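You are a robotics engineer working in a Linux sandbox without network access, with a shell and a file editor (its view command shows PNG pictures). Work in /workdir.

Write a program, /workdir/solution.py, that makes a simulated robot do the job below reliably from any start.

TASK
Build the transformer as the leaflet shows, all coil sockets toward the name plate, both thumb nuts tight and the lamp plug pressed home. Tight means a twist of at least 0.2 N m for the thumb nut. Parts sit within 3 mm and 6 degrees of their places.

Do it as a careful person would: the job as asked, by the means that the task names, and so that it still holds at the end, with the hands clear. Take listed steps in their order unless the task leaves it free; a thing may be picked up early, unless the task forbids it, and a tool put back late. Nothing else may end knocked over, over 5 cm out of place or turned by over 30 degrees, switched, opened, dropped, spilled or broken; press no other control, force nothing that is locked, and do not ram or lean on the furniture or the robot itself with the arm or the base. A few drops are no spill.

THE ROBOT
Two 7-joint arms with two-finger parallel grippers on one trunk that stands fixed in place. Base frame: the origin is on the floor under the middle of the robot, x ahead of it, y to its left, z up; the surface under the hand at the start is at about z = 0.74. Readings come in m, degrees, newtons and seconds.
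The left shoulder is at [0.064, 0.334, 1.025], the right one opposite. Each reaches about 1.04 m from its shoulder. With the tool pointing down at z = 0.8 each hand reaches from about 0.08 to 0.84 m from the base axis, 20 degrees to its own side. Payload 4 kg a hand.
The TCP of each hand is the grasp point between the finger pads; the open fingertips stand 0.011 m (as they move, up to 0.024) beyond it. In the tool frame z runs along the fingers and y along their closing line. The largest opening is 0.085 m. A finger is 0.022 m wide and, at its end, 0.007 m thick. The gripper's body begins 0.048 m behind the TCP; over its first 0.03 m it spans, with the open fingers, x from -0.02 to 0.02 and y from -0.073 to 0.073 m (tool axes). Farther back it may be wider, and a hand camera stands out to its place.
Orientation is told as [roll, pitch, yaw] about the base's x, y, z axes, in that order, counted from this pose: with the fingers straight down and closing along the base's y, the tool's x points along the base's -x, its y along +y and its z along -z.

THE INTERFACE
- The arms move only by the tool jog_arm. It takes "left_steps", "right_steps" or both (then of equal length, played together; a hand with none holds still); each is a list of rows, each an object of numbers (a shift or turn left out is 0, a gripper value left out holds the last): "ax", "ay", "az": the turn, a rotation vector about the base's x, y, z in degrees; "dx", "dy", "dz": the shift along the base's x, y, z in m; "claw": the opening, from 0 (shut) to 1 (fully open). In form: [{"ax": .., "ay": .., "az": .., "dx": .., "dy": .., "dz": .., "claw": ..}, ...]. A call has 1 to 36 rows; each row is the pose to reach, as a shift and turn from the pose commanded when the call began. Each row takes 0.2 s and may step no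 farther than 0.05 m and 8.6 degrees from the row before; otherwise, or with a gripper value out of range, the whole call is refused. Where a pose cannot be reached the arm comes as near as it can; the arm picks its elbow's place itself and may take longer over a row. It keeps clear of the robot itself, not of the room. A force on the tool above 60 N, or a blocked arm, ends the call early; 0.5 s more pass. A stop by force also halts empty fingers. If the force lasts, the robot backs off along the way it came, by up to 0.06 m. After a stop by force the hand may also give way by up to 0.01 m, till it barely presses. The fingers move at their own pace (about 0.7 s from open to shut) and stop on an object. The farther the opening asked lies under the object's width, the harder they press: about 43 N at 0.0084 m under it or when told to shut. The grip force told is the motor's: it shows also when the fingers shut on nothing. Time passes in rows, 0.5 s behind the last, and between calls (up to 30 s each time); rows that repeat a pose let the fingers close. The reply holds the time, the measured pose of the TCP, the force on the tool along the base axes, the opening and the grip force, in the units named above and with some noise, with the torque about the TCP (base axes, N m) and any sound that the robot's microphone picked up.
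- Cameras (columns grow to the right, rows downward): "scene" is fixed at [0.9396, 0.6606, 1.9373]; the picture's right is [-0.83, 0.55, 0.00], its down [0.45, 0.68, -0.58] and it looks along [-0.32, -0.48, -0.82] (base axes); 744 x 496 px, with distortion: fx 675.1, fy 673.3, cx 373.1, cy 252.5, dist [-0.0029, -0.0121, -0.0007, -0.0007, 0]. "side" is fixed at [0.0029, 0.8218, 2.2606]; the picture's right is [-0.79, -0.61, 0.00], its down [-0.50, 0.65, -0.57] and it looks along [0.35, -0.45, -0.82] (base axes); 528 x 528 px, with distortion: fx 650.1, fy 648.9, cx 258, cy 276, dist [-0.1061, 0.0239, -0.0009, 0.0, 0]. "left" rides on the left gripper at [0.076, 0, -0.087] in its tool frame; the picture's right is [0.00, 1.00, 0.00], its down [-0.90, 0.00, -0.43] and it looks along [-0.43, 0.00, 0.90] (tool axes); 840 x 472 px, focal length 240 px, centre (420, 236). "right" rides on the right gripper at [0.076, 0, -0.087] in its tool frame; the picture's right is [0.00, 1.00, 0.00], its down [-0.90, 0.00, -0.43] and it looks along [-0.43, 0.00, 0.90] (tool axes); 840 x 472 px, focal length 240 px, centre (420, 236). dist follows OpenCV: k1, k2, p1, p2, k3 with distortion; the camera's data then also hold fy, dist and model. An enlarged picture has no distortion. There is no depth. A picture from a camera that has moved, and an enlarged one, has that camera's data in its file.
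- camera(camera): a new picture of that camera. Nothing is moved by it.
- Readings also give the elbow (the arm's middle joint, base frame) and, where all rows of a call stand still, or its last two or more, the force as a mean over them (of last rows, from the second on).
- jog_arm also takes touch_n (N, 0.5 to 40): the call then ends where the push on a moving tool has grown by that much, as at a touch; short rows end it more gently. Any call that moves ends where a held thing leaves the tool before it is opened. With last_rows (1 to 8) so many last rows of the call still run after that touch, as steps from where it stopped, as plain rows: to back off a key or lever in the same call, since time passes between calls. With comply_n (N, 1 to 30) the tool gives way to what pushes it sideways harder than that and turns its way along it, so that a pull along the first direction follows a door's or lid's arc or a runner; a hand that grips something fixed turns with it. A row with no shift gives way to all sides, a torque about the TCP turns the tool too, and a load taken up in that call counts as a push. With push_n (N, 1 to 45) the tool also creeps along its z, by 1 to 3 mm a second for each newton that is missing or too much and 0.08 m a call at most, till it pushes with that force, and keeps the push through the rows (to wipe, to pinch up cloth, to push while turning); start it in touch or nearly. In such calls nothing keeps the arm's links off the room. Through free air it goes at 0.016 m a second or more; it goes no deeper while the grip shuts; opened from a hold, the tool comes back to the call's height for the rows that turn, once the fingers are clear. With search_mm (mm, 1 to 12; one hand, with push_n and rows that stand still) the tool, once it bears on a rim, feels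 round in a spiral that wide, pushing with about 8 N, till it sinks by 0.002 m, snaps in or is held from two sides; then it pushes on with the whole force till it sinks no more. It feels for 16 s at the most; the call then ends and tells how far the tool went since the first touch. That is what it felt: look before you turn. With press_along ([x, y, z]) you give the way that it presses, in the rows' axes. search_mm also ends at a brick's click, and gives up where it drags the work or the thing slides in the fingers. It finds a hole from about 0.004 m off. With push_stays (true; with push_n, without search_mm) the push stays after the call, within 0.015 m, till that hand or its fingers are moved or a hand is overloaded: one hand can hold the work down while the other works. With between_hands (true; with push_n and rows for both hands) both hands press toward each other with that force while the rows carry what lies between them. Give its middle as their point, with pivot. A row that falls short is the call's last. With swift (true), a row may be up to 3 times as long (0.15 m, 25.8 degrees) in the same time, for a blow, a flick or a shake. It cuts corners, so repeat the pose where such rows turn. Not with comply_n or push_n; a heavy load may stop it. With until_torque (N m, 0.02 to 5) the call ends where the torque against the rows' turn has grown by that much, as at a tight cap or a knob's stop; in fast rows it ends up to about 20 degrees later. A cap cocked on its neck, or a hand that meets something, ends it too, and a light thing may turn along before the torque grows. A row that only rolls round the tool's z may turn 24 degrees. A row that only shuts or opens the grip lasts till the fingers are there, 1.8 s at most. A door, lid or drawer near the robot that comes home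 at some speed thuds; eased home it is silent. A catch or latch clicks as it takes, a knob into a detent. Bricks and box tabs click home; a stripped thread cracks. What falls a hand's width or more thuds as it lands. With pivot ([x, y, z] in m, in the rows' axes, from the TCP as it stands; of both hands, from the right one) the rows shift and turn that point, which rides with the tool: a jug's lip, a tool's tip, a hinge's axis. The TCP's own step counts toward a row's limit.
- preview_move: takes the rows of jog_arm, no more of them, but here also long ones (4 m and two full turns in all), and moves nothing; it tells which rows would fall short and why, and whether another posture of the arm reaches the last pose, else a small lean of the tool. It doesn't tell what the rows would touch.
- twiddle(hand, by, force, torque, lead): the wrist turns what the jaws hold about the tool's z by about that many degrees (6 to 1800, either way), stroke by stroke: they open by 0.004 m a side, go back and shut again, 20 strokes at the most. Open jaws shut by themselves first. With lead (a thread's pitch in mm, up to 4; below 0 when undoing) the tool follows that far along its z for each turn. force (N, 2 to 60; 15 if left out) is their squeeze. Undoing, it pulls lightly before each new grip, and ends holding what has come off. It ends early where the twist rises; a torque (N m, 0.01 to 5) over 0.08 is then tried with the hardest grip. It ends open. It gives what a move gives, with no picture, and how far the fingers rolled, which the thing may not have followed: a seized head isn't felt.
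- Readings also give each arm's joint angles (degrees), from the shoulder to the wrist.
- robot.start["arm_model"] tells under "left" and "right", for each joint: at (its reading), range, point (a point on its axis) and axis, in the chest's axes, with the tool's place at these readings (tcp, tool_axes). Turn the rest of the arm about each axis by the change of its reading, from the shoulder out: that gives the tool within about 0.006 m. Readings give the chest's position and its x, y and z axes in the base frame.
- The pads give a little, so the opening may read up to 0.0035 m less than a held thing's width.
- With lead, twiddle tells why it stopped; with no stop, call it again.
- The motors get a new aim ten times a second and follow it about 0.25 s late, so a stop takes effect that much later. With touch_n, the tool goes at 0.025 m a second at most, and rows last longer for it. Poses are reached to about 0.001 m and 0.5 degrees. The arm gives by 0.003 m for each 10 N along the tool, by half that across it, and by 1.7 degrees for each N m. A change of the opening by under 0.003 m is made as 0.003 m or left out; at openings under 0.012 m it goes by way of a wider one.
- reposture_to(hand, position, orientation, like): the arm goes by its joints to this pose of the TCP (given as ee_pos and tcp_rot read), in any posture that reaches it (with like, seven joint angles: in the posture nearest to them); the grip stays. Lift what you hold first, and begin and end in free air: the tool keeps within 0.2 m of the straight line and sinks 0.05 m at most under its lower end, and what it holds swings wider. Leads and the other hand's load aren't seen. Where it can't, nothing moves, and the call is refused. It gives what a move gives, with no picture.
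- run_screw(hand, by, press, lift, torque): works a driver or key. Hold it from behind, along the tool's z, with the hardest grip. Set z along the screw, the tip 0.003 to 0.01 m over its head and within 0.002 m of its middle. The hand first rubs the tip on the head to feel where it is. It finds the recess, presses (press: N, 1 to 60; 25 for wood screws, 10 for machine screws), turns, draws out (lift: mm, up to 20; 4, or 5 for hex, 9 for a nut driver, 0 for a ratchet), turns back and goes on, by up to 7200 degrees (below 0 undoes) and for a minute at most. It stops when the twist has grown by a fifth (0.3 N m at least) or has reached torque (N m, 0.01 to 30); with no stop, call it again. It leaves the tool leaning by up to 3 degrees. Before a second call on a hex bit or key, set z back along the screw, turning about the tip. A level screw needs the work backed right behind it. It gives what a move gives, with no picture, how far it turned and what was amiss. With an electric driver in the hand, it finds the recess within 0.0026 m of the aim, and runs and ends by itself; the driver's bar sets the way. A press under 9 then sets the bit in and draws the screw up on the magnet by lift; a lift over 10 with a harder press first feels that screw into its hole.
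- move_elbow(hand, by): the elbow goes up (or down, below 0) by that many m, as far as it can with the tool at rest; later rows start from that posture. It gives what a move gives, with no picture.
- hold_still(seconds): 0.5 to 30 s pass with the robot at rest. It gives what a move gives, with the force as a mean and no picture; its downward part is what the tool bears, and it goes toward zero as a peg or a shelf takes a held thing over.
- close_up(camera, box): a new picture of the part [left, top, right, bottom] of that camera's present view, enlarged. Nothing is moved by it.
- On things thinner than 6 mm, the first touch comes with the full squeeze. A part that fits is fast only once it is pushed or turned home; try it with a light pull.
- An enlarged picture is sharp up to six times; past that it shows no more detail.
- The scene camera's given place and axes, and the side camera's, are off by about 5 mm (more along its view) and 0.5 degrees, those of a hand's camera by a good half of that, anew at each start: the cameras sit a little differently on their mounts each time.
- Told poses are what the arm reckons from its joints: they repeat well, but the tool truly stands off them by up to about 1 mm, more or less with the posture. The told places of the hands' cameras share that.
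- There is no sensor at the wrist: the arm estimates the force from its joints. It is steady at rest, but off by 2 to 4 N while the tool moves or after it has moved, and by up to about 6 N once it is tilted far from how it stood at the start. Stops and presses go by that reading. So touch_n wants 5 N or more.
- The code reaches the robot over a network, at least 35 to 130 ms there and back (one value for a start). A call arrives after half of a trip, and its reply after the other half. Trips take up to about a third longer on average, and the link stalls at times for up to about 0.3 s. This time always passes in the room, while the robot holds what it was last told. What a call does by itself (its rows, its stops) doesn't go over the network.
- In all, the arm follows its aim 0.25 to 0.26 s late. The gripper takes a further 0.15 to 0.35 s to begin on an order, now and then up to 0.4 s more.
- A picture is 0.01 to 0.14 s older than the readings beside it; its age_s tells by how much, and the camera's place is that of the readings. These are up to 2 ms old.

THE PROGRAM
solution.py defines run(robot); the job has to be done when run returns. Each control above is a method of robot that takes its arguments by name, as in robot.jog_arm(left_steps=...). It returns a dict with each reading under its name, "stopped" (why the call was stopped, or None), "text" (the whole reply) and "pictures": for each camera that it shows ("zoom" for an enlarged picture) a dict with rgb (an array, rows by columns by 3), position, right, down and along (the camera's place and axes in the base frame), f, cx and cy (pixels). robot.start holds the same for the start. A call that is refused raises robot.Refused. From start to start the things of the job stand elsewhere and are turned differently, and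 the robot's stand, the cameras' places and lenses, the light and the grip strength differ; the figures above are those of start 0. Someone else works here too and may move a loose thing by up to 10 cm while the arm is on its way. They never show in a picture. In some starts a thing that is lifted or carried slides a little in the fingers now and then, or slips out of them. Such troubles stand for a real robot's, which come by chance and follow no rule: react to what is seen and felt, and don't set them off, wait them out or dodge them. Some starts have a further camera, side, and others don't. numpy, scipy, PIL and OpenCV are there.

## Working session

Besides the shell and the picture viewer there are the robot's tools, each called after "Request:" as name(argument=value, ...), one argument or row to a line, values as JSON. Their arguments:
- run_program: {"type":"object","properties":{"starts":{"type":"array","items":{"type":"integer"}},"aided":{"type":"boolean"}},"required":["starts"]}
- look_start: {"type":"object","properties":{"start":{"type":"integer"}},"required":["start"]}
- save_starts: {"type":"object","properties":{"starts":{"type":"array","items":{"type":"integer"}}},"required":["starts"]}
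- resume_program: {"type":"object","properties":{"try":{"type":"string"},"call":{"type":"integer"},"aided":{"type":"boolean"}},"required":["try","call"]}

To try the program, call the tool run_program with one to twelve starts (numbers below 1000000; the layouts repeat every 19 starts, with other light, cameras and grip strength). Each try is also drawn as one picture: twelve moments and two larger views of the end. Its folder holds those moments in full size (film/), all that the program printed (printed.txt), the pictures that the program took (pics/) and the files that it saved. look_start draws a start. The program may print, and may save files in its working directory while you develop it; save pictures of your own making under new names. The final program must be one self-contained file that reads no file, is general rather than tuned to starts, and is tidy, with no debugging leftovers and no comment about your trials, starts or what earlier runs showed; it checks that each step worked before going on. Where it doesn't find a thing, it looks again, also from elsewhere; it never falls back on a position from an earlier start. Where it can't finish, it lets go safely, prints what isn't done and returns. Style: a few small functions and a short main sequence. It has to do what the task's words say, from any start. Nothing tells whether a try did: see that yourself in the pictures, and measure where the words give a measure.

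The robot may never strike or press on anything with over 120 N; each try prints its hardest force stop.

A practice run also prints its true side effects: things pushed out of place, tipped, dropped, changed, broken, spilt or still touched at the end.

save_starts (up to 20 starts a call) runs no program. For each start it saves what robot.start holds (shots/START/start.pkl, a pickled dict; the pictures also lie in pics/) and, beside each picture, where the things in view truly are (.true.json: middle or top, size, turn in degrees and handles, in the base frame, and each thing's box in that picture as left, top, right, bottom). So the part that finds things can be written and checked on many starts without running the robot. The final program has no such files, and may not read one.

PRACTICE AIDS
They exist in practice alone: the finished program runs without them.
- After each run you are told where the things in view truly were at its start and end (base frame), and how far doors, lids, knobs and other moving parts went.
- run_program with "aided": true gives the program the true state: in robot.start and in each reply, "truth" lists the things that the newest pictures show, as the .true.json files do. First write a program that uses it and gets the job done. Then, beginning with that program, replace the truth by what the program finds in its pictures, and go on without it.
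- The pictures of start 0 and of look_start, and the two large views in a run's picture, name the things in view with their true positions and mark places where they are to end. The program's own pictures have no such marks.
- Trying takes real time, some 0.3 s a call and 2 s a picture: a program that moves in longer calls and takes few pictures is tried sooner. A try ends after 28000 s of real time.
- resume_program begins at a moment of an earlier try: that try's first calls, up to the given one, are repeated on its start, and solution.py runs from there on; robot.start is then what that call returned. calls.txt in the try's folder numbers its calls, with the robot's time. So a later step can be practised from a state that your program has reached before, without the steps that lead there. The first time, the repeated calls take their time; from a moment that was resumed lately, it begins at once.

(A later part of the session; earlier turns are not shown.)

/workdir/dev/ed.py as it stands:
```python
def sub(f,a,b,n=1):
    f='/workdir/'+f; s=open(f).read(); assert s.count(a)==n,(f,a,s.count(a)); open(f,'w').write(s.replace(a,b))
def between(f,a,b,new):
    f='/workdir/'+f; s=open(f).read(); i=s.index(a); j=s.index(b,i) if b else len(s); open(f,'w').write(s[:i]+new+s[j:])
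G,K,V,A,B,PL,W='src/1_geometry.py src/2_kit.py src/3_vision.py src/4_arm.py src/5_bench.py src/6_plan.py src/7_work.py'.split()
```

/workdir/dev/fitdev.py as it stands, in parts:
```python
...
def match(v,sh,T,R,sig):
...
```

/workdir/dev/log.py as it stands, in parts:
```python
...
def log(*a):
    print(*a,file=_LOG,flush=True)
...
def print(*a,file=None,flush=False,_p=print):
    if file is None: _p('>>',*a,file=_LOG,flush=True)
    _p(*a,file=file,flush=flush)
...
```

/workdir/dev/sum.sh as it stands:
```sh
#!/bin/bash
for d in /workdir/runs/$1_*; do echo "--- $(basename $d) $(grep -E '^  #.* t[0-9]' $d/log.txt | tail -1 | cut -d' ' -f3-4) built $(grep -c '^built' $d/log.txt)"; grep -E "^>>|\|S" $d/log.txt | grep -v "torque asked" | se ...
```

Request:
run_program(
  starts=[34,40,46,47,48,49,50,51,52,53,54,55],
  aided=true,
)

```text
start 34: the program ran to its end; ended at 974 s after 263 calls; force stops 0; side effects: none; picture: runs/022_start34/film.png
truly, at the start (base frame, m): horseshoe core middle [0.687, 0.189, 0.776], turned -55.0 degrees; red coil middle [0.549, 0.211, 0.764], turned -111.0 degrees; green coil middle [0.714, -0.028, 0.752], turned -77.0 degrees; yellow coil middle [0.601, -0.413, 0.752], turned 25.0 degrees; iron yoke middle [0.418, 0.062, 0.75], turned 89.0 degrees; clamp bar middle [0.479, 0.049, 0.745], turned 77.0 degrees; thumb nut middle [0.682, 0.083, 0.747], turned 173.0 degrees; thumb nut middle [0.561, -0.18, 0.747], turned 15.0 degrees; lamp plug middle [0.439, -0.175, 0.749], turned -11.0 degrees; lamp holder middle [0.64, -0.29, 0.75], turned -90.0 degrees
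truly, at the end (base frame, m): horseshoe core middle [0.585, -0.009, 0.788], turned -90.0 degrees; red coil middle [0.582, 0.026, 0.796], turned -90.0 degrees; green coil middle [0.582, -0.045, 0.784], turned -90.0 degrees; yellow coil middle [0.571, -0.044, 0.808], turned -89.0 degrees; iron yoke middle [0.585, -0.008, 0.834], turned 90.0 degrees; clamp bar middle [0.585, -0.009, 0.849], turned -91.0 degrees; thumb nut middle [0.585, 0.072, 0.861], turned 153.0 degrees; thumb nut middle [0.585, -0.092, 0.861], turned -93.0 degrees; lamp plug middle [0.545, -0.045, 0.831], turned 91.0 degrees; blue resistor middle [0.487, 0.607, 0.765], turned -90.0 degrees; white link plug middle [0.549, 0.607, 0.765], turned -90.0 degrees; black transistor middle [0.611, 0.609, 0.765], turned -90.0 degrees; parts holder middle [0.58, 0.64, 0.75], turned -90.0 degrees

start 40: the program ran to its end; ended at 1059 s after 325 calls; force stops 0; side effects: none; picture: runs/022_start40/film.png
truly, at the start (base frame, m): horseshoe core middle [0.611, 0.287, 0.776], turned -110.0 degrees; red coil middle [0.761, 0.161, 0.764], turned -90.0 degrees; green coil middle [0.364, -0.095, 0.752], turned 73.0 degrees; yellow coil middle [0.558, -0.379, 0.752], turned 26.0 degrees; iron yoke middle [0.717, -0.173, 0.75], turned -136.0 degrees; clamp bar middle [0.483, 0.069, 0.745], turned 37.0 degrees; thumb nut middle [0.543, 0.175, 0.747], turned 176.0 degrees; thumb nut middle [0.526, -0.288, 0.747], turned 155.0 degrees; lamp plug middle [0.371, -0.244, 0.749], turned -58.0 degrees; lamp holder middle [0.64, -0.39, 0.75], turned -90.0 degrees; blue resistor middle [0.487, 0.507, 0.765], turned -90.0 degrees; white link plug middle [0.549, 0.507, 0.765], turned -90.0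 degrees; black transistor middle [0.611, 0.509, 0.765], turned -90.0 degrees; parts holder middle [0.58, 0.54, 0.75], turned -90.0 degrees; transformer leaflet middle [0.887, -0.157, 0.873], turned -87.0 degrees
truly, at the end (base frame, m): horseshoe core middle [0.585, -0.11, 0.788], turned 90.0 degrees; red coil middle [0.581, -0.075, 0.796], turned -90.0 degrees; green coil middle [0.582, -0.146, 0.784], turned -90.0 degrees; yellow coil middle [0.572, -0.146, 0.808], turned -90.0 degrees; iron yoke middle [0.585, -0.11, 0.834], turned -89.0 degrees; clamp bar middle [0.586, -0.111, 0.849], turned -90.0 degrees; thumb nut middle [0.585, -0.028, 0.861], turned 89.0 degrees; thumb nut middle [0.585, -0.192, 0.861], turned 165.0 degrees; lamp plug middle [0.546, -0.146, 0.831], turned 90.0 degrees; blue resistor middle [0.487, 0.507, 0.765], turned -90.0 degrees; white link plug middle [0.549, 0.507, 0.765], turned -90.0 degrees; parts holder middle [0.58, 0.54, 0.75], turned -90.0 degrees; black transistor middle [0.611, 0.509, 0.765], turned -90.0 degrees
clamp bar: the fingers met something on the way to the clamp bar

start 46: the program ran to its end; ended at 1101 s after 323 calls; force stops 0; side effects: none; picture: runs/022_start46/film.png
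truly, at the start (base frame, m): horseshoe core middle [0.731, 0.135, 0.776], turned 96.0 degrees; red coil middle [0.614, 0.331, 0.764], turned 4.0 degrees; green coil middle [0.761, -0.242, 0.752], turned 61.0 degrees; yellow coil middle [0.643, -0.336, 0.752], turned -105.0 degrees; iron yoke middle [0.546, 0.23, 0.75], turned -52.0 degrees; clamp bar middle [0.445, 0.098, 0.745], turned -19.0 degrees; thumb nut middle [0.805, 0.117, 0.747], turned -115.0 degrees; thumb nut middle [0.756, -0.028, 0.747], turned 165.0 degrees; lamp plug middle [0.563, -0.125, 0.749], turned -35.0 degrees
truly, at the end (base frame, m): horseshoe core middle [0.635, 0.041, 0.788], turned 90.0 degrees; red coil middle [0.632, 0.075, 0.796], turned -89.0 degrees; green coil middle [0.632, 0.005, 0.784], turned -90.0 degrees; yellow coil middle [0.622, 0.005, 0.808], turned -88.0 degrees; iron yoke middle [0.637, 0.04, 0.834], turned -90.0 degrees; clamp bar middle [0.636, 0.041, 0.849], turned -90.0 degrees; thumb nut middle [0.635, 0.122, 0.861], turned -129.0 degrees; thumb nut middle [0.635, -0.042, 0.861], turned 179.0 degrees; lamp plug middle [0.596, 0.004, 0.831], turned 92.0 degrees; blue resistor middle [0.537, 0.657, 0.765], turned -90.0 degrees

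start 47: the program ran to its end; ended at 1136 s after 338 calls; force stops 0; side effects: none; picture: runs/022_start47/film.png
truly, at the start (base frame, m): horseshoe core middle [0.665, 0.311, 0.776], turned -147.0 degrees; red coil middle [0.489, 0.075, 0.764], turned -103.0 degrees; green coil middle [0.569, -0.201, 0.752], turned -4.0 degrees; yellow coil middle [0.629, -0.408, 0.752], turned 38.0 degrees; iron yoke middle [0.57, 0.256, 0.75], turned -122.0 degrees; clamp bar middle [0.427, -0.136, 0.745], turned -179.0 degrees; thumb nut middle [0.367, 0.165, 0.747], turned -87.0 degrees; thumb nut middle [0.713, -0.401, 0.747], turned 40.0 degrees; lamp plug middle [0.447, -0.227, 0.749], turned -81.0 degrees; lamp holder middle [0.69, -0.29, 0.75], turned -90.0 degrees
truly, at the end (base frame, m): horseshoe core middle [0.635, -0.01, 0.788], turned 90.0 degrees; red coil middle [0.632, 0.026, 0.796], turned -90.0 degrees; green coil middle [0.632, -0.046, 0.784], turned -90.0 degrees; yellow coil middle [0.621, -0.044, 0.808], turned -92.0 degrees; iron yoke middle [0.636, -0.01, 0.834], turned 90.0 degrees; clamp bar middle [0.636, -0.01, 0.849], turned 90.0 degrees; thumb nut middle [0.635, -0.092, 0.861], turned -76.0 degrees; thumb nut middle [0.635, 0.072, 0.861], turned 13.0 degrees; lamp plug middle [0.595, -0.044, 0.831], turned 88.0 degrees; blue resistor middle [0.537, 0.607, 0.765], turned -90.0 degrees; white link plug middle [0.599, 0.607, 0.765], turned -90.0 degrees
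yoke: the yoke isn't in the fingers

start 48: the program ran to its end; ended at 1081 s after 308 calls; force stops 0; side effects: none; picture: runs/022_start48/film.png
truly, at the start (base frame, m): horseshoe core middle [0.73, 0.314, 0.776], turned -16.0 degrees; red coil middle [0.46, 0.319, 0.764], turned 30.0 degrees; green coil middle [0.44, -0.309, 0.752], turned 156.0 degrees; yellow coil middle [0.748, -0.095, 0.752], turned 161.0 degrees; iron yoke middle [0.65, 0.134, 0.75], turned 149.0 degrees; clamp bar middle [0.414, -0.092, 0.745], turned -32.0 degrees; thumb nut middle [0.447, 0.148, 0.747], turned -23.0 degrees; thumb nut middle [0.623, -0.137, 0.747], turned 129.0 degrees; lamp plug middle [0.689, -0.204, 0.749], turned 122.0 degrees; lamp holder middle [0.64, -0.29, 0.75], turned -90.0 degrees
truly, at the end (base frame, m): horseshoe core middle [0.585, -0.009, 0.788], turned -90.0 degrees; red coil middle [0.582, 0.025, 0.796], turned -90.0 degrees; green coil middle [0.583, -0.044, 0.784], turned -90.0 degrees; yellow coil middle [0.571, -0.044, 0.808], turned -89.0 degrees; iron yoke middle [0.586, -0.01, 0.834], turned -90.0 degrees; clamp bar middle [0.586, -0.009, 0.849], turned 90.0 degrees; thumb nut middle [0.585, -0.092, 0.861], turned -77.0 degrees; thumb nut middle [0.585, 0.072, 0.861], turned 72.0 degrees; lamp plug middle [0.545, -0.045, 0.831], turned 91.0 degrees; blue resistor middle [0.487, 0.607, 0.765], turned -90.0 degrees; white link plug middle [0.549, 0.607, 0.765], turned -90.0 degrees; black transistor middle [0.611, 0.609, 0.765], turned -90.0 degrees; parts holder middle [0.58, 0.64, 0.75], turned -90.0 degrees
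yoke: the yoke isn't in the fingers

start 49: the program ran to its end; ended at 1164 s after 356 calls; force stops 0; side effects: none; picture: runs/022_start49/film.png
truly, at the start (base frame, m): horseshoe core middle [0.722, 0.388, 0.776], turned -81.0 degrees; red coil middle [0.664, 0.124, 0.764], turned -164.0 degrees; green coil middle [0.418, -0.245, 0.752], turned 156.0 degrees; yellow coil middle [0.546, -0.166, 0.752], turned 151.0 degrees; iron yoke middle [0.542, 0.292, 0.75], turned -76.0 degrees; clamp bar middle [0.355, -0.026, 0.745], turned 169.0 degrees; thumb nut middle [0.508, 0.176, 0.747], turned -35.0 degrees; thumb nut middle [0.704, -0.248, 0.747], turned -162.0 degrees; lamp plug middle [0.695, -0.034, 0.749], turned 132.0 degrees; lamp holder middle [0.64, -0.24, 0.75], turned -90.0 degrees
truly, at the end (base frame, m): horseshoe core middle [0.585, 0.04, 0.788], turned -90.0 degrees; red coil middle [0.582, 0.075, 0.796], turned -91.0 degrees; green coil middle [0.582, 0.006, 0.784], turned -90.0 degrees; yellow coil middle [0.571, 0.005, 0.808], turned -89.0 degrees; iron yoke middle [0.584, 0.04, 0.834], turned -90.0 degrees; clamp bar middle [0.586, 0.039, 0.849], turned 90.0 degrees; thumb nut middle [0.585, 0.122, 0.861], turned -131.0 degrees; thumb nut middle [0.585, -0.042, 0.861], turned 61.0 degrees; lamp plug middle [0.545, 0.005, 0.831], turned 91.0 degrees; blue resistor middle [0.487, 0.657, 0.765], turned -90.0 degrees; white link plug middle [0.549, 0.657, 0.765], turned -90.0 degrees
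yellow coil: the right hand didn't get through: stopped in row 6 (right hand): the held thing left the tool; the commanded pose is now the measured one
right nut: the right nut isn't in the fingers

start 50: the program ran to its end; ended at 1026 s after 303 calls; force stops 0; side effects: none; picture: runs/022_start50/film.png
truly, at the start (base frame, m): horseshoe core middle [0.707, 0.256, 0.776], turned -76.0 degrees; red coil middle [0.754, 0.109, 0.764], turned 175.0 degrees; green coil middle [0.775, -0.086, 0.752], turned 141.0 degrees; yellow coil middle [0.871, -0.236, 0.752], turned 175.0 degrees; iron yoke middle [0.707, 0.432, 0.75], turned 167.0 degrees; clamp bar middle [0.436, 0.062, 0.745], turned -127.0 degrees; thumb nut middle [0.76, 0.177, 0.747], turned 10.0 degrees; thumb nut middle [0.595, -0.159, 0.747], turned -96.0 degrees; lamp plug middle [0.551, 0.018, 0.749], turned -154.0 degrees; lamp holder middle [0.69, -0.24, 0.75], turned -90.0 degrees
truly, at the end (base frame, m): horseshoe core middle [0.635, 0.041, 0.788], turned -90.0 degrees; red coil middle [0.631, 0.075, 0.796], turned -90.0 degrees; green coil middle [0.632, 0.005, 0.784], turned -90.0 degrees; yellow coil middle [0.622, 0.006, 0.808], turned -89.0 degrees; iron yoke middle [0.635, 0.04, 0.834], turned 90.0 degrees; clamp bar middle [0.636, 0.04, 0.849], turned 90.0 degrees; thumb nut middle [0.635, 0.122, 0.861], turned -80.0 degrees; thumb nut middle [0.635, -0.042, 0.861], turned -96.0 degrees; lamp plug middle [0.596, 0.005, 0.831], turned 91.0 degrees; blue resistor middle [0.537, 0.657, 0.765], turned -90.0 degrees

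start 51: the program ran to its end; ended at 1171 s after 361 calls; force stops 0; side effects: none; picture: runs/022_start51/film.png
truly, at the start (base frame, m): horseshoe core middle [0.468, 0.226, 0.776], turned -73.0 degrees; red coil middle [0.703, 0.385, 0.764], turned 29.0 degrees; green coil middle [0.594, -0.18, 0.752], turned 59.0 degrees; yellow coil middle [0.692, -0.169, 0.752], turned -10.0 degrees; iron yoke middle [0.773, 0.23, 0.75], turned -43.0 degrees; clamp bar middle [0.409, -0.124, 0.745], turned 50.0 degrees; thumb nut middle [0.627, 0.23, 0.747], turned -105.0 degrees; thumb nut middle [0.703, -0.292, 0.747], turned -9.0 degrees; lamp plug middle [0.507, -0.296, 0.749], turned 178.0 degrees
truly, at the end (base frame, m): horseshoe core middle [0.585, -0.01, 0.788], turned -90.0 degrees; red coil middle [0.581, 0.024, 0.796], turned -90.0 degrees; green coil middle [0.582, -0.046, 0.784], turned -90.0 degrees; yellow coil middle [0.571, -0.045, 0.808], turned -91.0 degrees; iron yoke middle [0.585, -0.011, 0.834], turned 90.0 degrees; clamp bar middle [0.585, -0.01, 0.849], turned -90.0 degrees; thumb nut middle [0.585, -0.092, 0.861], turned 177.0 degrees; thumb nut middle [0.585, 0.072, 0.861], turned -123.0 degrees; lamp plug middle [0.545, -0.044, 0.831], turned 89.0 degrees; blue resistor middle [0.487, 0.607, 0.765], turned -90.0 degrees; white link plug middle [0.549, 0.607, 0.765], turned -90.0 degrees; black transistor middle [0.611, 0.609, 0.765], turned -90.0 degrees; parts holder middle [0.58, 0.64, 0.75], turned -90.0 degrees
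yoke: the yoke isn't in the fingers
yoke: the left hand didn't get through: stopped in row 4 (left hand): the held thing left the tool; the commanded pose is now the measured one
left nut: the left hand didn't get through: stopped in row 10 (left hand): the held thing left the tool; the commanded pose is now the measured one

start 52: the program ran to its end; ended at 984 s after 285 calls; force stops 0; side effects: none; picture: runs/022_start52/film.png
truly, at the start (base frame, m): horseshoe core middle [0.752, 0.191, 0.776], turned 116.0 degrees; red coil middle [0.546, 0.374, 0.764], turned 42.0 degrees; green coil middle [0.461, -0.22, 0.752], turned -1.0 degrees; yellow coil middle [0.748, -0.054, 0.752], turned -7.0 degrees; iron yoke middle [0.425, 0.129, 0.75], turned -175.0 degrees; clamp bar middle [0.512, 0.073, 0.745], turned -89.0 degrees; thumb nut middle [0.553, 0.258, 0.747], turned 62.0 degrees; thumb nut middle [0.85, -0.228, 0.747], turned -74.0 degrees; lamp plug middle [0.402, -0.001, 0.749], turned -113.0 degrees
truly, at the end (base frame, m): horseshoe core middle [0.635, 0.04, 0.788], turned 90.0 degrees; red coil middle [0.632, 0.075, 0.796], turned -90.0 degrees; green coil middle [0.632, 0.005, 0.784], turned -90.0 degrees; yellow coil middle [0.621, 0.005, 0.808], turned -88.0 degrees; iron yoke middle [0.635, 0.041, 0.834], turned -90.0 degrees; clamp bar middle [0.635, 0.04, 0.849], turned 90.0 degrees; thumb nut middle [0.635, 0.122, 0.861], turned 24.0 degrees; thumb nut middle [0.635, -0.042, 0.861], turned -64.0 degrees; lamp plug middle [0.596, 0.004, 0.831], turned 92.0 degrees; blue resistor middle [0.537, 0.657, 0.765], turned -90.0 degrees

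start 53: the program ran to its end; ended at 934 s after 265 calls; force stops 0; side effects: none; picture: runs/022_start53/film.png
truly, at the start (base frame, m): horseshoe core middle [0.687, 0.189, 0.776], turned -55.0 degrees; red coil middle [0.549, 0.211, 0.764], turned -111.0 degrees; green coil middle [0.714, -0.028, 0.752], turned -77.0 degrees; yellow coil middle [0.601, -0.413, 0.752], turned 25.0 degrees; iron yoke middle [0.418, 0.062, 0.75], turned 89.0 degrees; clamp bar middle [0.479, 0.049, 0.745], turned 77.0 degrees; thumb nut middle [0.682, 0.083, 0.747], turned 173.0 degrees; thumb nut middle [0.561, -0.18, 0.747], turned 15.0 degrees; lamp plug middle [0.439, -0.175, 0.749], turned -11.0 degrees; lamp holder middle [0.64, -0.29, 0.75], turned -90.0 degrees
truly, at the end (base frame, m): horseshoe core middle [0.585, -0.01, 0.788], turned -90.0 degrees; red coil middle [0.581, 0.026, 0.796], turned -90.0 degrees; green coil middle [0.581, -0.046, 0.784], turned -90.0 degrees; yellow coil middle [0.571, -0.044, 0.808], turned -90.0 degrees; iron yoke middle [0.585, -0.009, 0.834], turned 91.0 degrees; clamp bar middle [0.584, -0.01, 0.849], turned -90.0 degrees; thumb nut middle [0.585, 0.072, 0.861], turned 140.0 degrees; thumb nut middle [0.585, -0.092, 0.861], turned -65.0 degrees; lamp plug middle [0.546, -0.044, 0.831], turned 90.0 degrees; blue resistor middle [0.487, 0.607, 0.765], turned -90.0 degrees; white link plug middle [0.549, 0.607, 0.765], turned -90.0 degrees; black transistor middle [0.611, 0.609, 0.765], turned -90.0 degrees; parts holder middle [0.58, 0.64, 0.75], turned -90.0 degrees

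start 54: the program ran to its end; ended at 1038 s after 287 calls; force stops 0; side effects: none; picture: runs/022_start54/film.png
truly, at the start (base frame, m): horseshoe core middle [0.523, 0.122, 0.776], turned -83.0 degrees; red coil middle [0.6, 0.143, 0.764], turned -51.0 degrees; green coil middle [0.718, -0.026, 0.752], turned -18.0 degrees; yellow coil middle [0.482, -0.216, 0.752], turned -20.0 degrees; iron yoke middle [0.413, 0.119, 0.75], turned -168.0 degrees; clamp bar middle [0.342, -0.06, 0.745], turned 46.0 degrees; thumb nut middle [0.707, 0.088, 0.747], turned 158.0 degrees; thumb nut middle [0.475, -0.298, 0.747], turned 34.0 degrees; lamp plug middle [0.736, -0.375, 0.749], turned -4.0 degrees; lamp holder middle [0.64, -0.34, 0.75], turned -90.0 degrees
truly, at the end (base frame, m): horseshoe core middle [0.585, -0.06, 0.788], turned -90.0 degrees; red coil middle [0.581, -0.025, 0.796], turned -90.0 degrees; green coil middle [0.582, -0.095, 0.784], turned -91.0 degrees; yellow coil middle [0.572, -0.096, 0.808], turned -90.0 degrees; iron yoke middle [0.585, -0.059, 0.834], turned -90.0 degrees; clamp bar middle [0.585, -0.059, 0.849], turned 91.0 degrees; thumb nut middle [0.585, 0.022, 0.861], turned 124.0 degrees; thumb nut middle [0.585, -0.142, 0.861], turned 45.0 degrees; lamp plug middle [0.546, -0.095, 0.831], turned 90.0 degrees; blue resistor middle [0.487, 0.557, 0.765], turned -90.0 degrees; white link plug middle [0.549, 0.557, 0.765], turned -90.0 degrees; black transistor middle [0.611, 0.559, 0.765], turned -90.0 degrees; parts holder middle [0.58, 0.59, 0.75], turned -90.0 degrees

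start 55: the program ran to its end; ended at 1036 s after 300 calls; force stops 0; side effects: none; picture: runs/022_start55/film.png
truly, at the start (base frame, m): horseshoe core middle [0.655, 0.07, 0.776], turned 76.0 degrees; red coil middle [0.348, 0.219, 0.764], turned -47.0 degrees; green coil middle [0.647, -0.112, 0.752], turned -87.0 degrees; yellow coil middle [0.71, -0.248, 0.752], turned 19.0 degrees; iron yoke middle [0.519, 0.345, 0.75], turned 33.0 degrees; clamp bar middle [0.41, 0.074, 0.745], turned 72.0 degrees; thumb nut middle [0.605, 0.355, 0.747], turned 74.0 degrees; thumb nut middle [0.433, -0.074, 0.747], turned -19.0 degrees; lamp plug middle [0.726, -0.105, 0.749], turned 165.0 degrees; lamp holder middle [0.64, -0.24, 0.75], turned -90.0 degrees
truly, at the end (base frame, m): horseshoe core middle [0.585, 0.041, 0.788], turned 90.0 degrees; red coil middle [0.581, 0.075, 0.796], turned -90.0 degrees; green coil middle [0.582, 0.005, 0.784], turned -90.0 degrees; yellow coil middle [0.572, 0.006, 0.808], turned -90.0 degrees; iron yoke middle [0.585, 0.04, 0.834], turned -90.0 degrees; clamp bar middle [0.585, 0.04, 0.849], turned -90.0 degrees; thumb nut middle [0.585, 0.122, 0.861], turned -12.0 degrees; thumb nut middle [0.585, -0.042, 0.861], turned -108.0 degrees; lamp plug middle [0.546, 0.006, 0.831], turned 90.0 degrees; blue resistor middle [0.487, 0.657, 0.765], turned -90.0 degrees; white link plug middle [0.549, 0.657, 0.765], turned -90.0 degrees
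green coil: the green coil isn't in the fingers
```

```bash
cd /workdir
for d in runs/022_*; do echo -n "$(basename $d | cut -c10-) tight=$(grep -c 'torque asked' $d/log.txt) search=$(grep -c search_mm $d/log.txt) "; awk '/== lamp plug/{f=1} f' $d/log.txt | grep -E "jog_10 .'push_n|in seat" | sed -E 's/ q\[[^]]*\]//; s/ M\[[^]]*\]//; s/.*t[0-9.]+ (.) jog_10 ..push_n.: ([0-9]+).*(F\[[^]]*\]) (g[0-9.\/]+) L[0-9.-]+/\1 \2 \3/' | cut -c1-50 | (head -1; echo) | tr '\n' ' ';  awk '/== lamp plug/{f=1} f' $d/log.txt | grep -E "jog_10 .'push_n|in seat" | sed -E 's/ q\[[^]]*\]//; s/ M\[[^]]*\]//; s/.*t[0-9.]+ (.) jog_10 ..push_n.: ([0-9]+).*(F\[[^]]*\]) (g[0-9.\/]+) L[0-9.-]+/\1 \2 \3/' | cut -c1-50 | tail -2 | tr '\n' '|'; echo; done
```

```text
34 tight=2 search=1    in seat [0.1 0.1 7.3] [-0.08  1.05 -0.11]  r 35 F[-5.7 -5.4 35.8] heard: snap |   in seat [0.  0.1 0.2] [-0.86  0.32  0.09]|
40 tight=2 search=2    in seat [-0.3  0.3  5.7] [-1.07 -0.41 -0.1 ]  l 45 F[-1.1  2.   2.2] heard: snap stopped in row |   in seat [0.1 0.  0.1] [-1.08  0.56  0.07]|
46 tight=2 search=2    in seat [0.3 0.  9.8] [-0.33  0.79  0.12]  r 35 F[-5.2 -3.3 34.3] heard: snap |   in seat [0.1 0.1 0.6] [-0.28  0.61 -0.04]|
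47 tight=2 search=1    in seat [-0.3  0.6  5.6] [-0.67 -0.72 -0.26]  l 40 F[-7.4  1.6 39.7] heard: snap |   in seat [-0.1 -0.1  0. ] [-1.32  0.1   0.09]|
48 tight=2 search=0    in seat [0.4 0.2 7.5] [-0.02  1.16 -0.14]  r 35 F[-3.5 -1.9 35.3] heard: snap |   in seat [-0.   0.1  0. ] [-1.12  0.3   0.15]|
49 tight=2 search=1    in seat [0.  0.1 7.5] [-0.46  0.64 -0.11]  r 30 F[-4.4 -2.3 29. ] heard: snap |   in seat [0.2 0.4 0.6] [-0.61  0.26 -0.4 ]|
50 tight=2 search=0    in seat [0.1 0.4 7.6] [ 0.2   0.28 -0.24]  r 25 F[-5.  -1.8 25. ] heard: snap |   in seat [0.1 0.3 0.3] [ 0.48  0.39 -0.06]|
51 tight=2 search=1    in seat [ 0.1 -0.1  5.4] [-1.58  0.54  0.11]  l 40 F[-5.3  3.9 40.2] heard: snap |   in seat [ 0.  -0.1  0.8] [-0.68 -0.1   0.09]|
52 tight=2 search=0    in seat [0.6 0.3 7.7] [ 0.19  1.83 -0.13]  r 35 F[-8.4 -3.3 35.4] heard: snap |   in seat [0.  0.2 0.1] [0.15 0.22 0.  ]|
53 tight=2 search=0    in seat [0.2 0.1 7.2] [-0.97  0.88  0.11]  r 20 F[-6.3 -2.7 20.6] heard: snap |   in seat [0.3 0.6 1.6] [ 0.87  0.69 -0.39]|
54 tight=2 search=3    in seat [-0.2  0.3  5.7] [-0.67 -0.32 -0.19]  l 45 F[-0.7 -1.3  2.7] heard: snap stopped in row |   in seat [0.  0.1 0.1] [-0.12 -0.   -0.02]|
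55 tight=2 search=0    in seat [-0.   0.1  6.4] [-0.64  0.1   0.07]  r 20 F[-4.3 -1.3 18.9] heard: snap |   in seat [0.1 0.2 0.3] [-0.94  0.34  0.03]|
```

```bash
cd /workdir && cat > dev/seats.py <<'EOF'
import re,glob,sys,numpy as np,collections
np.set_printoptions(precision=1,suppress=True,linewidth=200)
S=collections.defaultdict(list); Q=collections.defaultdict(list)
for d in sorted(sum((glob.glob('/workdir/runs/'+p+'_*') for p in sys.argv[1:]),[])):
    name=None; k=0; last=None
    for l in open(d+'/log.txt'):
        if l.startswith('=='): name=l[3:].strip(); k=0
        m=re.match(r'\s+best (\w+) of (\d+) #\d+ q=([\d.]+)',l)
        if m: last=float(m[3])
        if l.startswith('   in seat'):
            v=[float(x) for x in re.findall(r'-?\d+\.?\d*',l)]; key=(name.split()[-1] if 'nut' in name else name)+('' if not k else '+'); k+=1
            S[key].append(v+[last,int(d.split('start')[1])])
for k,v in S.items():
    v=np.array(v); lat=np.hypot(v[:,0],v[:,1]); ang=np.linalg.norm(v[:,3:6],axis=1)
    print(k.ljust(12),len(v),f'lat max {lat.max():.1f}({v[lat.argmax(),7]:.0f}) z {v[:,2].min():.1f}..{v[:,2].max():.1f} ang max {ang.max():.1f} q min {v[:,6].min():.2f}({v[v[:,6].argmin(),7]:.0f}) med {np.median(v[:,6]):.2f}')
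EOF
python3 dev/seats.py 022; dev/sum.sh 022 170 | grep -v "touch" | head -50
```

```text
core         12 lat max 0.9(49) z -0.0..1.1 ang max 0.5 q min 0.48(53) med 0.53
red coil     12 lat max 1.0(34) z -0.5..-0.1 ang max 0.4 q min 0.77(34) med 0.81
green coil   12 lat max 1.0(51) z -0.9..-0.3 ang max 1.3 q min 0.69(48) med 0.73
yellow coil  12 lat max 1.0(34) z -0.5..0.7 ang max 0.9 q min 0.72(49) med 0.90
yoke         12 lat max 1.4(50) z -1.3..-0.0 ang max 0.9 q min 0.68(49) med 0.71
clamp bar    12 lat max 1.2(54) z -0.3..0.4 ang max 0.7 q min 0.77(40) med 0.79
nut          24 lat max 0.6(54) z 5.1..6.6 ang max 2.1 q min 0.68(46) med 0.70
nut+         24 lat max 0.7(53) z -0.7..1.4 ang max 2.3 q min 0.64(34) med 0.69
lamp plug    12 lat max 0.7(47) z 5.4..9.8 ang max 1.8 q min 0.63(50) med 0.68
lamp plug+   13 lat max 0.7(53) z 0.0..5.6 ang max 1.3 q min 0.55(53) med 0.65
--- 022_start34 #263 t973.8 built 9
--- 022_start40 #325 t1058.5 built 9
>> clamp bar: the fingers met something on the way to the clamp bar
  #211 t458.2 l jog_3 {'push_n': 15, 'press_along': [0, 0, -1], 'search_mm': 4} -> [586.  -28.1 887.2] [  0.    1.3 149.5] F[-0.4  0.8  3. ] g26.0/47.6 L0.25 the left too
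  #295 t982.2 l jog_3 {'push_n': 15, 'press_along': [0, 0, -1], 'search_mm': 4} -> [ 526.  -144.2  845.2] [   3.2   65.1 -177.7] F[0.  2.7 0.1] g38.0/48.0 L0.45 the left 
  #315 t1035.3 l jog_10 {'push_n': 45, 'press_along': [0, 0, -1]} -> [ 545.  -145.7  863.9] [   0.9    1.7 -179.9] F[-1.1  2.   2.2] g20.8/0.5 L0.34 heard: snap stopped i
--- 022_start46 #323 t1101.4 built 9
  #228 t702.7 r jog_3 {'push_n': 15, 'press_along': [0, 0, -1], 'search_mm': 4} -> [633.5 -40.7 885.1] [   0.2   -0.3 -150.1] F[0.7 1.2 0.2] g25.4/49.0 L0.29 the right to
  #301 t1047.6 r jog_3 {'push_n': 15, 'press_along': [0, 0, -1], 'search_mm': 4} -> [593.1   5.  853.3] [  -2.3    3.  -178.7] F[ 1.5  0.6 -0.5] g37.8/48.1 L0.32 the righ
--- 022_start47 #338 t1135.6 built 9
>> yoke: the yoke isn't in the fingers
  #311 t1060.9 l jog_3 {'push_n': 15, 'press_along': [0, 0, -1], 'search_mm': 4} -> [575.6 -41.2 844.9] [   2.6   64.  -179.5] F[ 0.6 -1.7  2.1] g38.1/46.1 L0.56 the left
--- 022_start48 #308 t1080.5 built 9
>> yoke: the yoke isn't in the fingers
--- 022_start49 #356 t1164.0 built 9
  #104 t239.7 r jog_13  -> [ 551.3 -136.1  863.4] [  0.2   0.2 172.2] F[-0.1 -0.4 -1.8] g65.1/0.0 L0.19 stopped in row 6 (right hand): the held thing left the tool; the c
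>> yellow coil: the right hand didn't get through: stopped in row 6 (right hand): the held thing left the tool; the commanded pose is now the measured one
  #214 t501.3 l jog_3 {'push_n': 15, 'press_along': [0, 0, -1], 'search_mm': 4} -> [582.7 123.  885.4] [  0.1   0.6 150. ] F[-0.2 -0.3  0.9] g25.7/37.1 L0.33 the left too
>> right nut: the right nut isn't in the fingers
  #348 t1144.5 r jog_7  -> [544.1   3.5 876.7] [  0.    0.1 179.8] F[-0.5  0.6 -2.7] g20.1/0.0 L0.32 stopped in row 5 (right hand): the held thing left the tool; the comm
--- 022_start50 #303 t1026.4 built 9
--- 022_start51 #361 t1170.7 built 9
  #126 t292.5 l jog_6  -> [773.  232.1 802.9] [  0.    0.1 137.4] F[-1.9 -0.2  0.2] g8.1/0.0 L0.25 stopped in row 5 (left hand): the held thing left the tool; the command
>> yoke: the yoke isn't in the fingers
  #163 t372.4 l jog_22  -> [662.7  90.9 838.3] [   0.2    0.5 -176.1] F[-2.1  0.8  1.1] g8.9/0.0 L0.34 stopped in row 4 (left hand): the held thing left the tool; the com
>> yoke: the left hand didn't get through: stopped in row 4 (left hand): the held thing left the tool; the commanded pose is now the measured one
  #234 t535.8 l jog_21  -> [608.1 160.3 863.9] [   0.3   -0.  -152.8] F[-1.6 -0.3  0.5] g14.9/0.0 L0.33 stopped in row 10 (left hand): the held thing left the tool; the c
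>> left nut: the left hand didn't get through: stopped in row 10 (left hand): the held thing left the tool; the commanded pose is now the measured one
  #337 t1114.2 l jog_3 {'push_n': 15, 'press_along': [0, 0, -1], 'search_mm': 4} -> [526.7 -43.1 846.6] [   0.9   61.9 -178.9] F[-1.6  2.5  3.3] g38.1/41.9 L0.47 the left
--- 022_start52 #285 t983.7 built 9
--- 022_start53 #265 t934.2 built 9
--- 022_start54 #287 t1037.6 built 9
  #260 t964.9 l jog_3 {'push_n': 15, 'press_along': [0, 0, -1], 'search_mm': 4} -> [526.3 -95.1 845.3] [   3.1   64.6 -177.8] F[ 2.8 -0.6  0.2] g38.1/44.8 L0.47 the left 
  #279 t1016.7 l jog_10 {'push_n': 45, 'press_along': [0, 0, -1]} -> [549.2 -98.  864.7] [   1.1    1.7 -179.7] F[-0.7 -1.3  2.7] g17.7/0.1 L0.36 heard: snap stopped in r
--- 022_start55 #300 t1036.4 built 9
>> green coil: the green coil isn't in the fingers
```

```bash
cd /workdir && for s in 40 54 46; do echo "-- $s"; awk '/== lamp plug/{f=1} f' runs/022_start$s/log.txt | grep -E "push_n|touch_n|\|S|in seat|>>" | sed -E 's/ q\[[^]]*\]//; s/ M\[[^]]*\]//; s/, .press_along.: .0, 0, -1.//' | cut -c1-260 | tail -n +2 | head -20; done; grep -B12 -A8 "fingers met" runs/022_start40/log.txt | sed -E 's/ q\[[^]]*\]//; s/ M\[[^]]*\]//' | cut -c1-200
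```

```text
-- 40
  #294 t970.7 l jog_9 {'touch_n': 18} -> [ 529.7 -146.3  851.5] [   0.2   60.4 -179.2] F[-3.9  4.5  8.7] g38.0/48.1 L0.44 
  #295 t982.2 l jog_3 {'push_n': 15, 'search_mm': 4} -> [ 526.  -144.2  845.2] [   3.2   65.1 -177.7] F[0.  2.7 0.1] g38.0/48.0 L0.45 the left tool went since the first touch: [-0.0036, 0.0021, -0.0064] stopped in row 3 (left hand): it sank and bears again, or
   in seat [-0.3  0.3  5.7] [-1.07 -0.41 -0.1 ]
  #309 t1021.0 l jog_14 {'touch_n': 6} -> [ 545.9 -145.   869.8] [  0.2  -0.1 180. ] F[0.6 2.1 5.7] g20.4/0.1 L0.34 
  #310 t1023.6 l jog_10 {'push_n': 20} -> [ 545.6 -146.   869.3] [   0.4    0.1 -180. ] F[-4.   4.  20.2] g20.8/1.6 L0.34 
  #311 t1026.2 l jog_10 {'push_n': 25} -> [ 544.9 -145.8  868.8] [   0.5    0.3 -179.9] F[-3.6  4.2 24.8] g20.8/2.0 L0.34 
  #312 t1028.8 l jog_10 {'push_n': 30} -> [ 545.4 -145.3  867.2] [   0.9    1.  -179.8] F[-5.2  5.1 29.5] g18.4/8.1 L0.34 
  #313 t1031.3 l jog_10 {'push_n': 35} -> [ 545.3 -145.2  867.1] [   1.     1.1 -179.8] F[-6.1  6.3 35.7] g18.4/7.6 L0.34 
  #314 t1033.9 l jog_10 {'push_n': 40} -> [ 545.1 -145.1  867. ] [   1.1    1.3 -179.8] F[-6.1  6.5 40.1] g18.4/7.4 L0.34 
  #315 t1035.3 l jog_10 {'push_n': 45} -> [ 545.  -145.7  863.9] [   0.9    1.7 -179.9] F[-1.1  2.   2.2] g20.8/0.5 L0.34 heard: snap stopped in row 4 (left hand): the held thing left the tool; the commanded pose is now the measured one |S
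   in seat [0.1 0.  0.1] [-1.08  0.56  0.07]
-- 54
  #232 t901.6 r jog_14 {'touch_n': 10} -> [451.7 -61.1 764.9] [  0.1   0.2 179.9] F[ 2.  -0.9  2.8] g38.1/45.2 L0.42 
  #248 t931.8 l jog_14 {'touch_n': 10} -> [445.5 -61.3 765.4] [  0.  -29.9   0. ] F[ 0.9  0.2 -0.6] g56.4/0.0 L0.40 
  #259 t952.7 l jog_9 {'touch_n': 18} -> [529.9 -97.4 852. ] [  -0.4   59.6 -179.8] F[-1.1  2.7  9.9] g38.1/44.9 L0.45 
  #260 t964.9 l jog_3 {'push_n': 15, 'search_mm': 4} -> [526.3 -95.1 845.3] [   3.1   64.6 -177.8] F[ 2.8 -0.6  0.2] g38.1/44.8 L0.47 the left tool went since the first touch: [-0.0035, 0.0023, -0.0066] stopped in row 3 (left hand): it sank and bears again, or
   in seat [-0.2  0.3  5.7] [-0.67 -0.32 -0.19]
  #273 t1002.5 l jog_14 {'touch_n': 6} -> [545.8 -95.6 870.2] [  0.3   0.1 180. ] F[-0.9  0.3  3.5] g20.4/0.0 L0.36 
  #274 t1005.1 l jog_10 {'push_n': 20} -> [544.8 -96.8 869.2] [   0.4    0.4 -179.9] F[-4.8  2.9 19.7] g20.7/2.0 L0.36 
  #275 t1007.7 l jog_10 {'push_n': 25} -> [548.8 -96.8 867.3] [   0.9    1.3 -179.8] F[-0.8  1.9 24.7] g18.3/1.2 L0.36 
  #276 t1010.2 l jog_10 {'push_n': 30} -> [548.8 -96.9 867.2] [   0.9    1.3 -179.8] F[-3.   2.7 29.9] g18.9/2.3 L0.36 
  #277 t1012.8 l jog_10 {'push_n': 35} -> [548.8 -97.1 867. ] [   0.9    1.4 -179.7] F[-4.5  3.8 35.2] g18.9/2.8 L0.36 
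  #278 t1015.3 l jog_10 {'push_n': 40} -> [548.6 -97.1 866.9] [   0.9    1.6 -179.7] F[-4.4  5.1 40.1] g18.9/3.9 L0.36 
  #279 t1016.7 l jog_10 {'push_n': 45} -> [549.2 -98.  864.7] [   1.1    1.7 -179.7] F[-0.7 -1.3  2.7] g17.7/0.1 L0.36 heard: snap stopped in row 3 (left hand): the held thing left the tool; the commanded pose is now the measured one |S
   in seat [0.  0.1 0.1] [-0.12 -0.   -0.02]
-- 46
  #259 t954.4 r jog_14 {'touch_n': 10} -> [500.6  41.2 764.1] [-0.4 -0.1  0.1] F[ 0.3  0.  -1.4] g37.8/47.8 L0.28 
  #266 t968.3 r jog_14 {'touch_n': 10} -> [490.3  41.  762.2] [  0.2 -45.   -0. ] F[1.9 1.7 0.8] g56.6/0.1 L0.45 
  #277 t988.4 r jog_9 {'touch_n': 18} -> [579.9   6.3 852.5] [ -0.6  44.1 179. ] F[-3.8 -0.4 10.2] g37.8/47.6 L0.48 
   in seat [0.3 0.  9.8] [-0.33  0.79  0.12]
  #293 t1026.4 r jog_14 {'touch_n': 10} -> [596.1   6.5 857.6] [   0.2    0.1 -179.4] F[1.2 0.1 0. ] g56.6/0.2 L0.33 
  #300 t1039.1 r jog_9 {'touch_n': 18} -> [598.2   4.9 863. ] [  -0.5    1.7 -177.8] F[-1. -2. 13.] g37.8/47.5 L0.33 
  #301 t1047.6 r jog_3 {'push_n': 15, 'search_mm': 4} -> [593.1   5.  853.3] [  -2.3    3.  -178.7] F[ 1.5  0.6 -0.5] g37.8/48.1 L0.32 the right tool went since the first touch: [-0.0051, 0.0003, -0.0097] stopped in row 3 (right hand): it sank and bears again,
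   in seat [-0.1 -0.6  5.6] [ 1.23 -0.12  0.08]
  #310 t1069.5 r jog_14 {'touch_n': 6} -> [594.3   4.5 868.5] [  0.1   0.1 179.8] F[ 2.6 -1.3  1.3] g19.9/0.0 L0.33 stopped in row 13 (right hand): the force on the tool changed by as much as was asked; the commanded pose now lies on the row's line, as far alo
  #311 t1072.1 r jog_10 {'push_n': 20} -> [594.3   5.9 866.7] [ -0.1   0.2 179.8] F[-3.5 -2.8 19.7] g19.9/1.5 L0.33 
  #312 t1074.6 r jog_10 {'push_n': 25} -> [593.8   5.9 866.1] [ -0.2   0.4 179.8] F[-4.5 -3.7 24.9] g20.3/2.2 L0.33 
  #313 t1077.2 r jog_10 {'push_n': 30} -> [593.6   5.6 865.6] [ -0.3   0.7 179.8] F[-4.4 -4.4 29. ] g20.3/2.6 L0.33 
  #314 t1079.7 r jog_10 {'push_n': 35} -> [594.    6.2 861.3] [ -0.2   1.1 179.8] F[-5.2 -3.3 34.3] g20.3/1.6 L0.33 heard: snap 
   in seat [0.1 0.1 0.6] [-0.28  0.61 -0.04]
   in seat [ 0.1  0.8 -0.6] [0.12 0.04 0.28]
built yoke [ 0.1  0.8 83.4] [0.12 0.04 0.28]
== clamp bar
checkpoint 144
   plan clamp bar at [484.1  67.4 739.9] [  0.    0.  127.5]: right w22 [484.1  67.4 766.1] [   0.    -0.  -142.5] -> [ 584.7 -110.5  870.1] [ -0.11  -0.1  -89.94] 0.1s
  #145 t324.9 r jog_19  -> [483.8  68.  836. ] [   0.1   -0.1 -142.8] F[-0.3  1.2  1.9] g85.3/0.1 L0.46 
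  #146 look right f=330
     best BAR of 4 #0 q=0.76 e=50/50 [482.7  68.3 739.9] [  0.01  -0.   127.08] d=[-1.34  0.9  -0.01] 0.4s
   plan clamp bar at [482.7  68.3 739.9] [  0.01  -0.   127.08]: right w22 [482.7  68.3 766.1] [   0.     -0.   -142.92] -> [ 584.7 -110.5  870.1] [ -0.11  -0.09 -89.94] 0.1s
       truth clamp bar (555, 96, 745) 37.0 (190, 22, 10) {'tilt': 0, 'foot_top_z': [0.74, 0.75]}
  #147 t328.1 r jog_7  -> [482.6  68.  801.2] [   0.     0.2 -142.8] F[-2.1 -0.5  3.5] g40.4/0.0 L0.47 
  #148 t331.3 r jog_14 {'touch_n': 10} -> [482.4  67.7 772.7] [   0.4    0.2 -143. ] F[-1.8 -0.9  4.2] g40.4/0.2 L0.48 stopped in row 13 (right hand): the force on the tool changed by as much as was a
>> clamp bar: the fingers met something on the way to the clamp bar
  #149 t333.0 r jog_4  -> [482.6  67.7 772.8] [   0.4    0.2 -143. ] F[-1.1 -0.7  3. ] g49.2/0.0 L0.48 
  #150 t335.2 r jog_8  -> [482.4  67.8 822.5] [   0.4    0.2 -143. ] F[-1.2 -0.5  1.1] g49.2/0.0 L0.47 
  #151 t340.2 r jog_22  -> [ 460.1 -169.8 1039.8] [  -0.2    0.1 -179.7] F[-0.2 -1.5  1.3] g85.3/0.0 L0.31 
  #152 look right f=240
  #153 t343.9 r jog_15  -> [ 659.8 -170.  1039.8] [  0.   15.  179.9] F[-2.7  2.   0.8] g85.3/0.0 L0.33 
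  #154 look right f=240
  #155 t348.9 r jog_21  -> [ 359.9 -411.9 1049.4] [  0.    2.6 179.8] F[ 0.6 -0.3  0.1] g85.3/0.0 L0.31 
  #156 t351.0 r jog_8  -> [ 300.1 -460.1 1050.4] [  0.    0.2 179.9] F[-2.6  0.2  2. ] g85.3/0.1 L0.32 
```

```bash
cd /workdir && for d in runs/022_*; do echo "-- $(basename $d)"; awk '/== lamp plug/{f=1} f' $d/log.txt | grep -B1 -A1 "touch_n': 18" | grep -v "^--" | sed -E 's/ q\[[^]]*\]//; s/, .press_along.: .0, 0, -1.//; s/ L0.*since the first//; s/ stopped.*//' | cut -c1-190; done
```

```text
-- 022_start34
       truth lamp plug (545, -44, 838) 90.0 (38, 18, 51) {'tilt': 0, 'foot_top_z': [0.812, 0.863]}
  #237 t909.2 r jog_10 {'touch_n': 18} -> [528.6 -43.  851.1] [ -0.3  44.9 179.8] F[0.6 0.  8.3] M[-0.08  0.35 -0.1 ] g38.1/35.3 L0.52 
       truth lamp plug (546, -44, 838) 90.0 (38, 18, 51) {'tilt': 1, 'foot_top_z': [0.813, 0.864]}
-- 022_start40
       truth lamp plug (545, -147, 841) 91.0 (38, 18, 51) {'tilt': 0, 'foot_top_z': [0.815, 0.866]}
  #294 t970.7 l jog_9 {'touch_n': 18} -> [ 529.7 -146.3  851.5] [   0.2   60.4 -179.2] F[-3.9  4.5  8.7] M[ 0.02 -0.21 -0.27] g38.0/48.1 L0.44 
       truth red coil (581, -75, 796) -90.0 (48, 55, 48) {'tilt': 0, 'foot_top_z': [0.772, 0.82]}
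-- 022_start46
       truth lamp plug (596, 6, 840) 90.0 (38, 18, 51) {'tilt': 1, 'foot_top_z': [0.814, 0.866]}
  #277 t988.4 r jog_9 {'touch_n': 18} -> [579.9   6.3 852.5] [ -0.6  44.1 179. ] F[-3.8 -0.4 10.2] M[-0.2   0.57  0.02] g37.8/47.6 L0.48 
  #278 t990.6 r jog_4  -> [579.6   6.2 852.6] [ -0.4  44.  179.1] F[1.2 0.8 1.4] M[-0.15  0.51  0.01] g46.8/0.1 L0.48 
       truth lamp plug (599, 4, 846) 91.0 (38, 18, 51) {'tilt': 1, 'foot_top_z': [0.82, 0.871]}
  #300 t1039.1 r jog_9 {'touch_n': 18} -> [598.2   4.9 863. ] [  -0.5    1.7 -177.8] F[-1. -2. 13.] M[-0.15  0.66  0.09] g37.8/47.5 L0.33 
       truth horseshoe core (635, 41, 788) 90.0 (90, 20, 72) {'tilt': 0, 'foot_top_z': [0.752, 0.824]}
-- 022_start47
       truth lamp plug (595, -46, 840) 91.0 (38, 18, 51) {'tilt': 0, 'foot_top_z': [0.815, 0.866]}
  #310 t1043.3 l jog_9 {'touch_n': 18} -> [578.7 -45.1 851. ] [  -0.7   59.9 -179.9] F[-2.9 -1.3  9.5] M[0.21 0.07 0.49] g38.1/45.9 L0.58 
       truth green coil (631, -45, 785) -91.0 (48, 55, 24) {'tilt': 2, 'foot_top_z': [0.772, 0.797]}
-- 022_start48
       truth lamp plug (546, -44, 837) 90.0 (38, 18, 51) {'tilt': 1, 'foot_top_z': [0.812, 0.863]}
  #282 t1014.0 r jog_10 {'touch_n': 18} -> [531.2 -44.4 851.4] [ -0.7  44.5 179.5] F[0.2 0.6 7. ] M[-0.21  0.    0.21] g38.1/40.3 L0.51 
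       truth lamp plug (547, -44, 838) 90.0 (38, 18, 51) {'tilt': 1, 'foot_top_z': [0.812, 0.863]}
-- 022_start49
       truth lamp plug (545, 5, 838) 90.0 (38, 18, 51) {'tilt': 1, 'foot_top_z': [0.812, 0.864]}
  #329 t1097.7 r jog_9 {'touch_n': 18} -> [530.7   4.2 852.7] [ -1.4  45.5 179.2] F[-3.5 -0.7  4.5] M[ 0.07 -0.14  0.12] g38.1/37.4 L0.48 
       truth lamp plug (546, 5, 838) 90.0 (38, 18, 51) {'tilt': 1, 'foot_top_z': [0.813, 0.864]}
-- 022_start50
       truth lamp plug (595, 5, 837) 91.0 (38, 18, 51) {'tilt': 1, 'foot_top_z': [0.811, 0.863]}
  #276 t961.6 r jog_10 {'touch_n': 18} -> [578.7   4.7 852.5] [  -0.3   45.2 -179.7] F[-2.8 -1.2 10.2] M[0.14 0.33 0.21] g38.1/44.7 L0.48 
       truth yellow coil (622, 5, 808) -89.0 (48, 76, 24) {'tilt': 0, 'foot_top_z': [0.796, 0.82]}
-- 022_start51
       truth lamp plug (545, -45, 840) 91.0 (38, 18, 51) {'tilt': 0, 'foot_top_z': [0.815, 0.866]}
  #336 t1109.8 l jog_9 {'touch_n': 18} -> [528.5 -43.9 851.8] [  -0.4   60.6 -179.5] F[-5.6  2.9 11.3] M[-0.23  0.3  -0.03] g38.1/41.9 L0.46 
       truth green coil (581, -45, 785) -90.0 (48, 55, 24) {'tilt': 2, 'foot_top_z': [0.772, 0.798]}
-- 022_start52
       truth lamp plug (596, 6, 837) 90.0 (38, 18, 51) {'tilt': 1, 'foot_top_z': [0.812, 0.863]}
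  #257 t913.6 r jog_9 {'touch_n': 18} -> [579.6   5.7 853.2] [ -0.7  44.4 179.2] F[-3.7  0.5 10.4] M[-0.25  0.03 -0.04] g38.1/35.9 L0.48 
       truth lamp plug (597, 6, 838) 90.0 (38, 18, 51) {'tilt': 2, 'foot_top_z': [0.812, 0.864]}
-- 022_start53
       truth lamp plug (544, -44, 838) 90.0 (38, 18, 51) {'tilt': 0, 'foot_top_z': [0.812, 0.863]}
  #243 t877.3 r jog_9 {'touch_n': 18} -> [529.5 -45.3 849.8] [ -0.6  45.  179.2] F[-0.4 -2.8  5.5] M[0.33 0.28 0.2 ] g38.1/45.6 L0.53 
       truth lamp plug (545, -44, 838) 90.0 (38, 18, 51) {'tilt': 1, 'foot_top_z': [0.812, 0.864]}
-- 022_start54
       truth lamp plug (545, -97, 841) 91.0 (38, 18, 51) {'tilt': 0, 'foot_top_z': [0.815, 0.866]}
  #259 t952.7 l jog_9 {'touch_n': 18} -> [529.9 -97.4 852. ] [  -0.4   59.6 -179.8] F[-1.1  2.7  9.9] M[0.01 0.2  0.  ] g38.1/44.9 L0.45 
       truth green coil (581, -95, 785) -91.0 (48, 55, 24) {'tilt': 3, 'foot_top_z': [0.772, 0.798]}
-- 022_start55
       truth lamp plug (546, 6, 837) 90.0 (38, 18, 51) {'tilt': 1, 'foot_top_z': [0.811, 0.862]}
  #275 t975.2 r jog_10 {'touch_n': 18} -> [530.2   6.1 850.7] [ -0.8  45.3 179.4] F[-1.8  0.1  8.9] M[-0.16  0.62 -0.18] g38.1/42.4 L0.48 
  #276 t977.4 r jog_4  -> [530.2   6.1 850.9] [ -0.8  45.4 179.4] F[0.1 1.2 2.4] M[-0.11  0.63 -0.12] g46.8/0.1 L0.49 
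```

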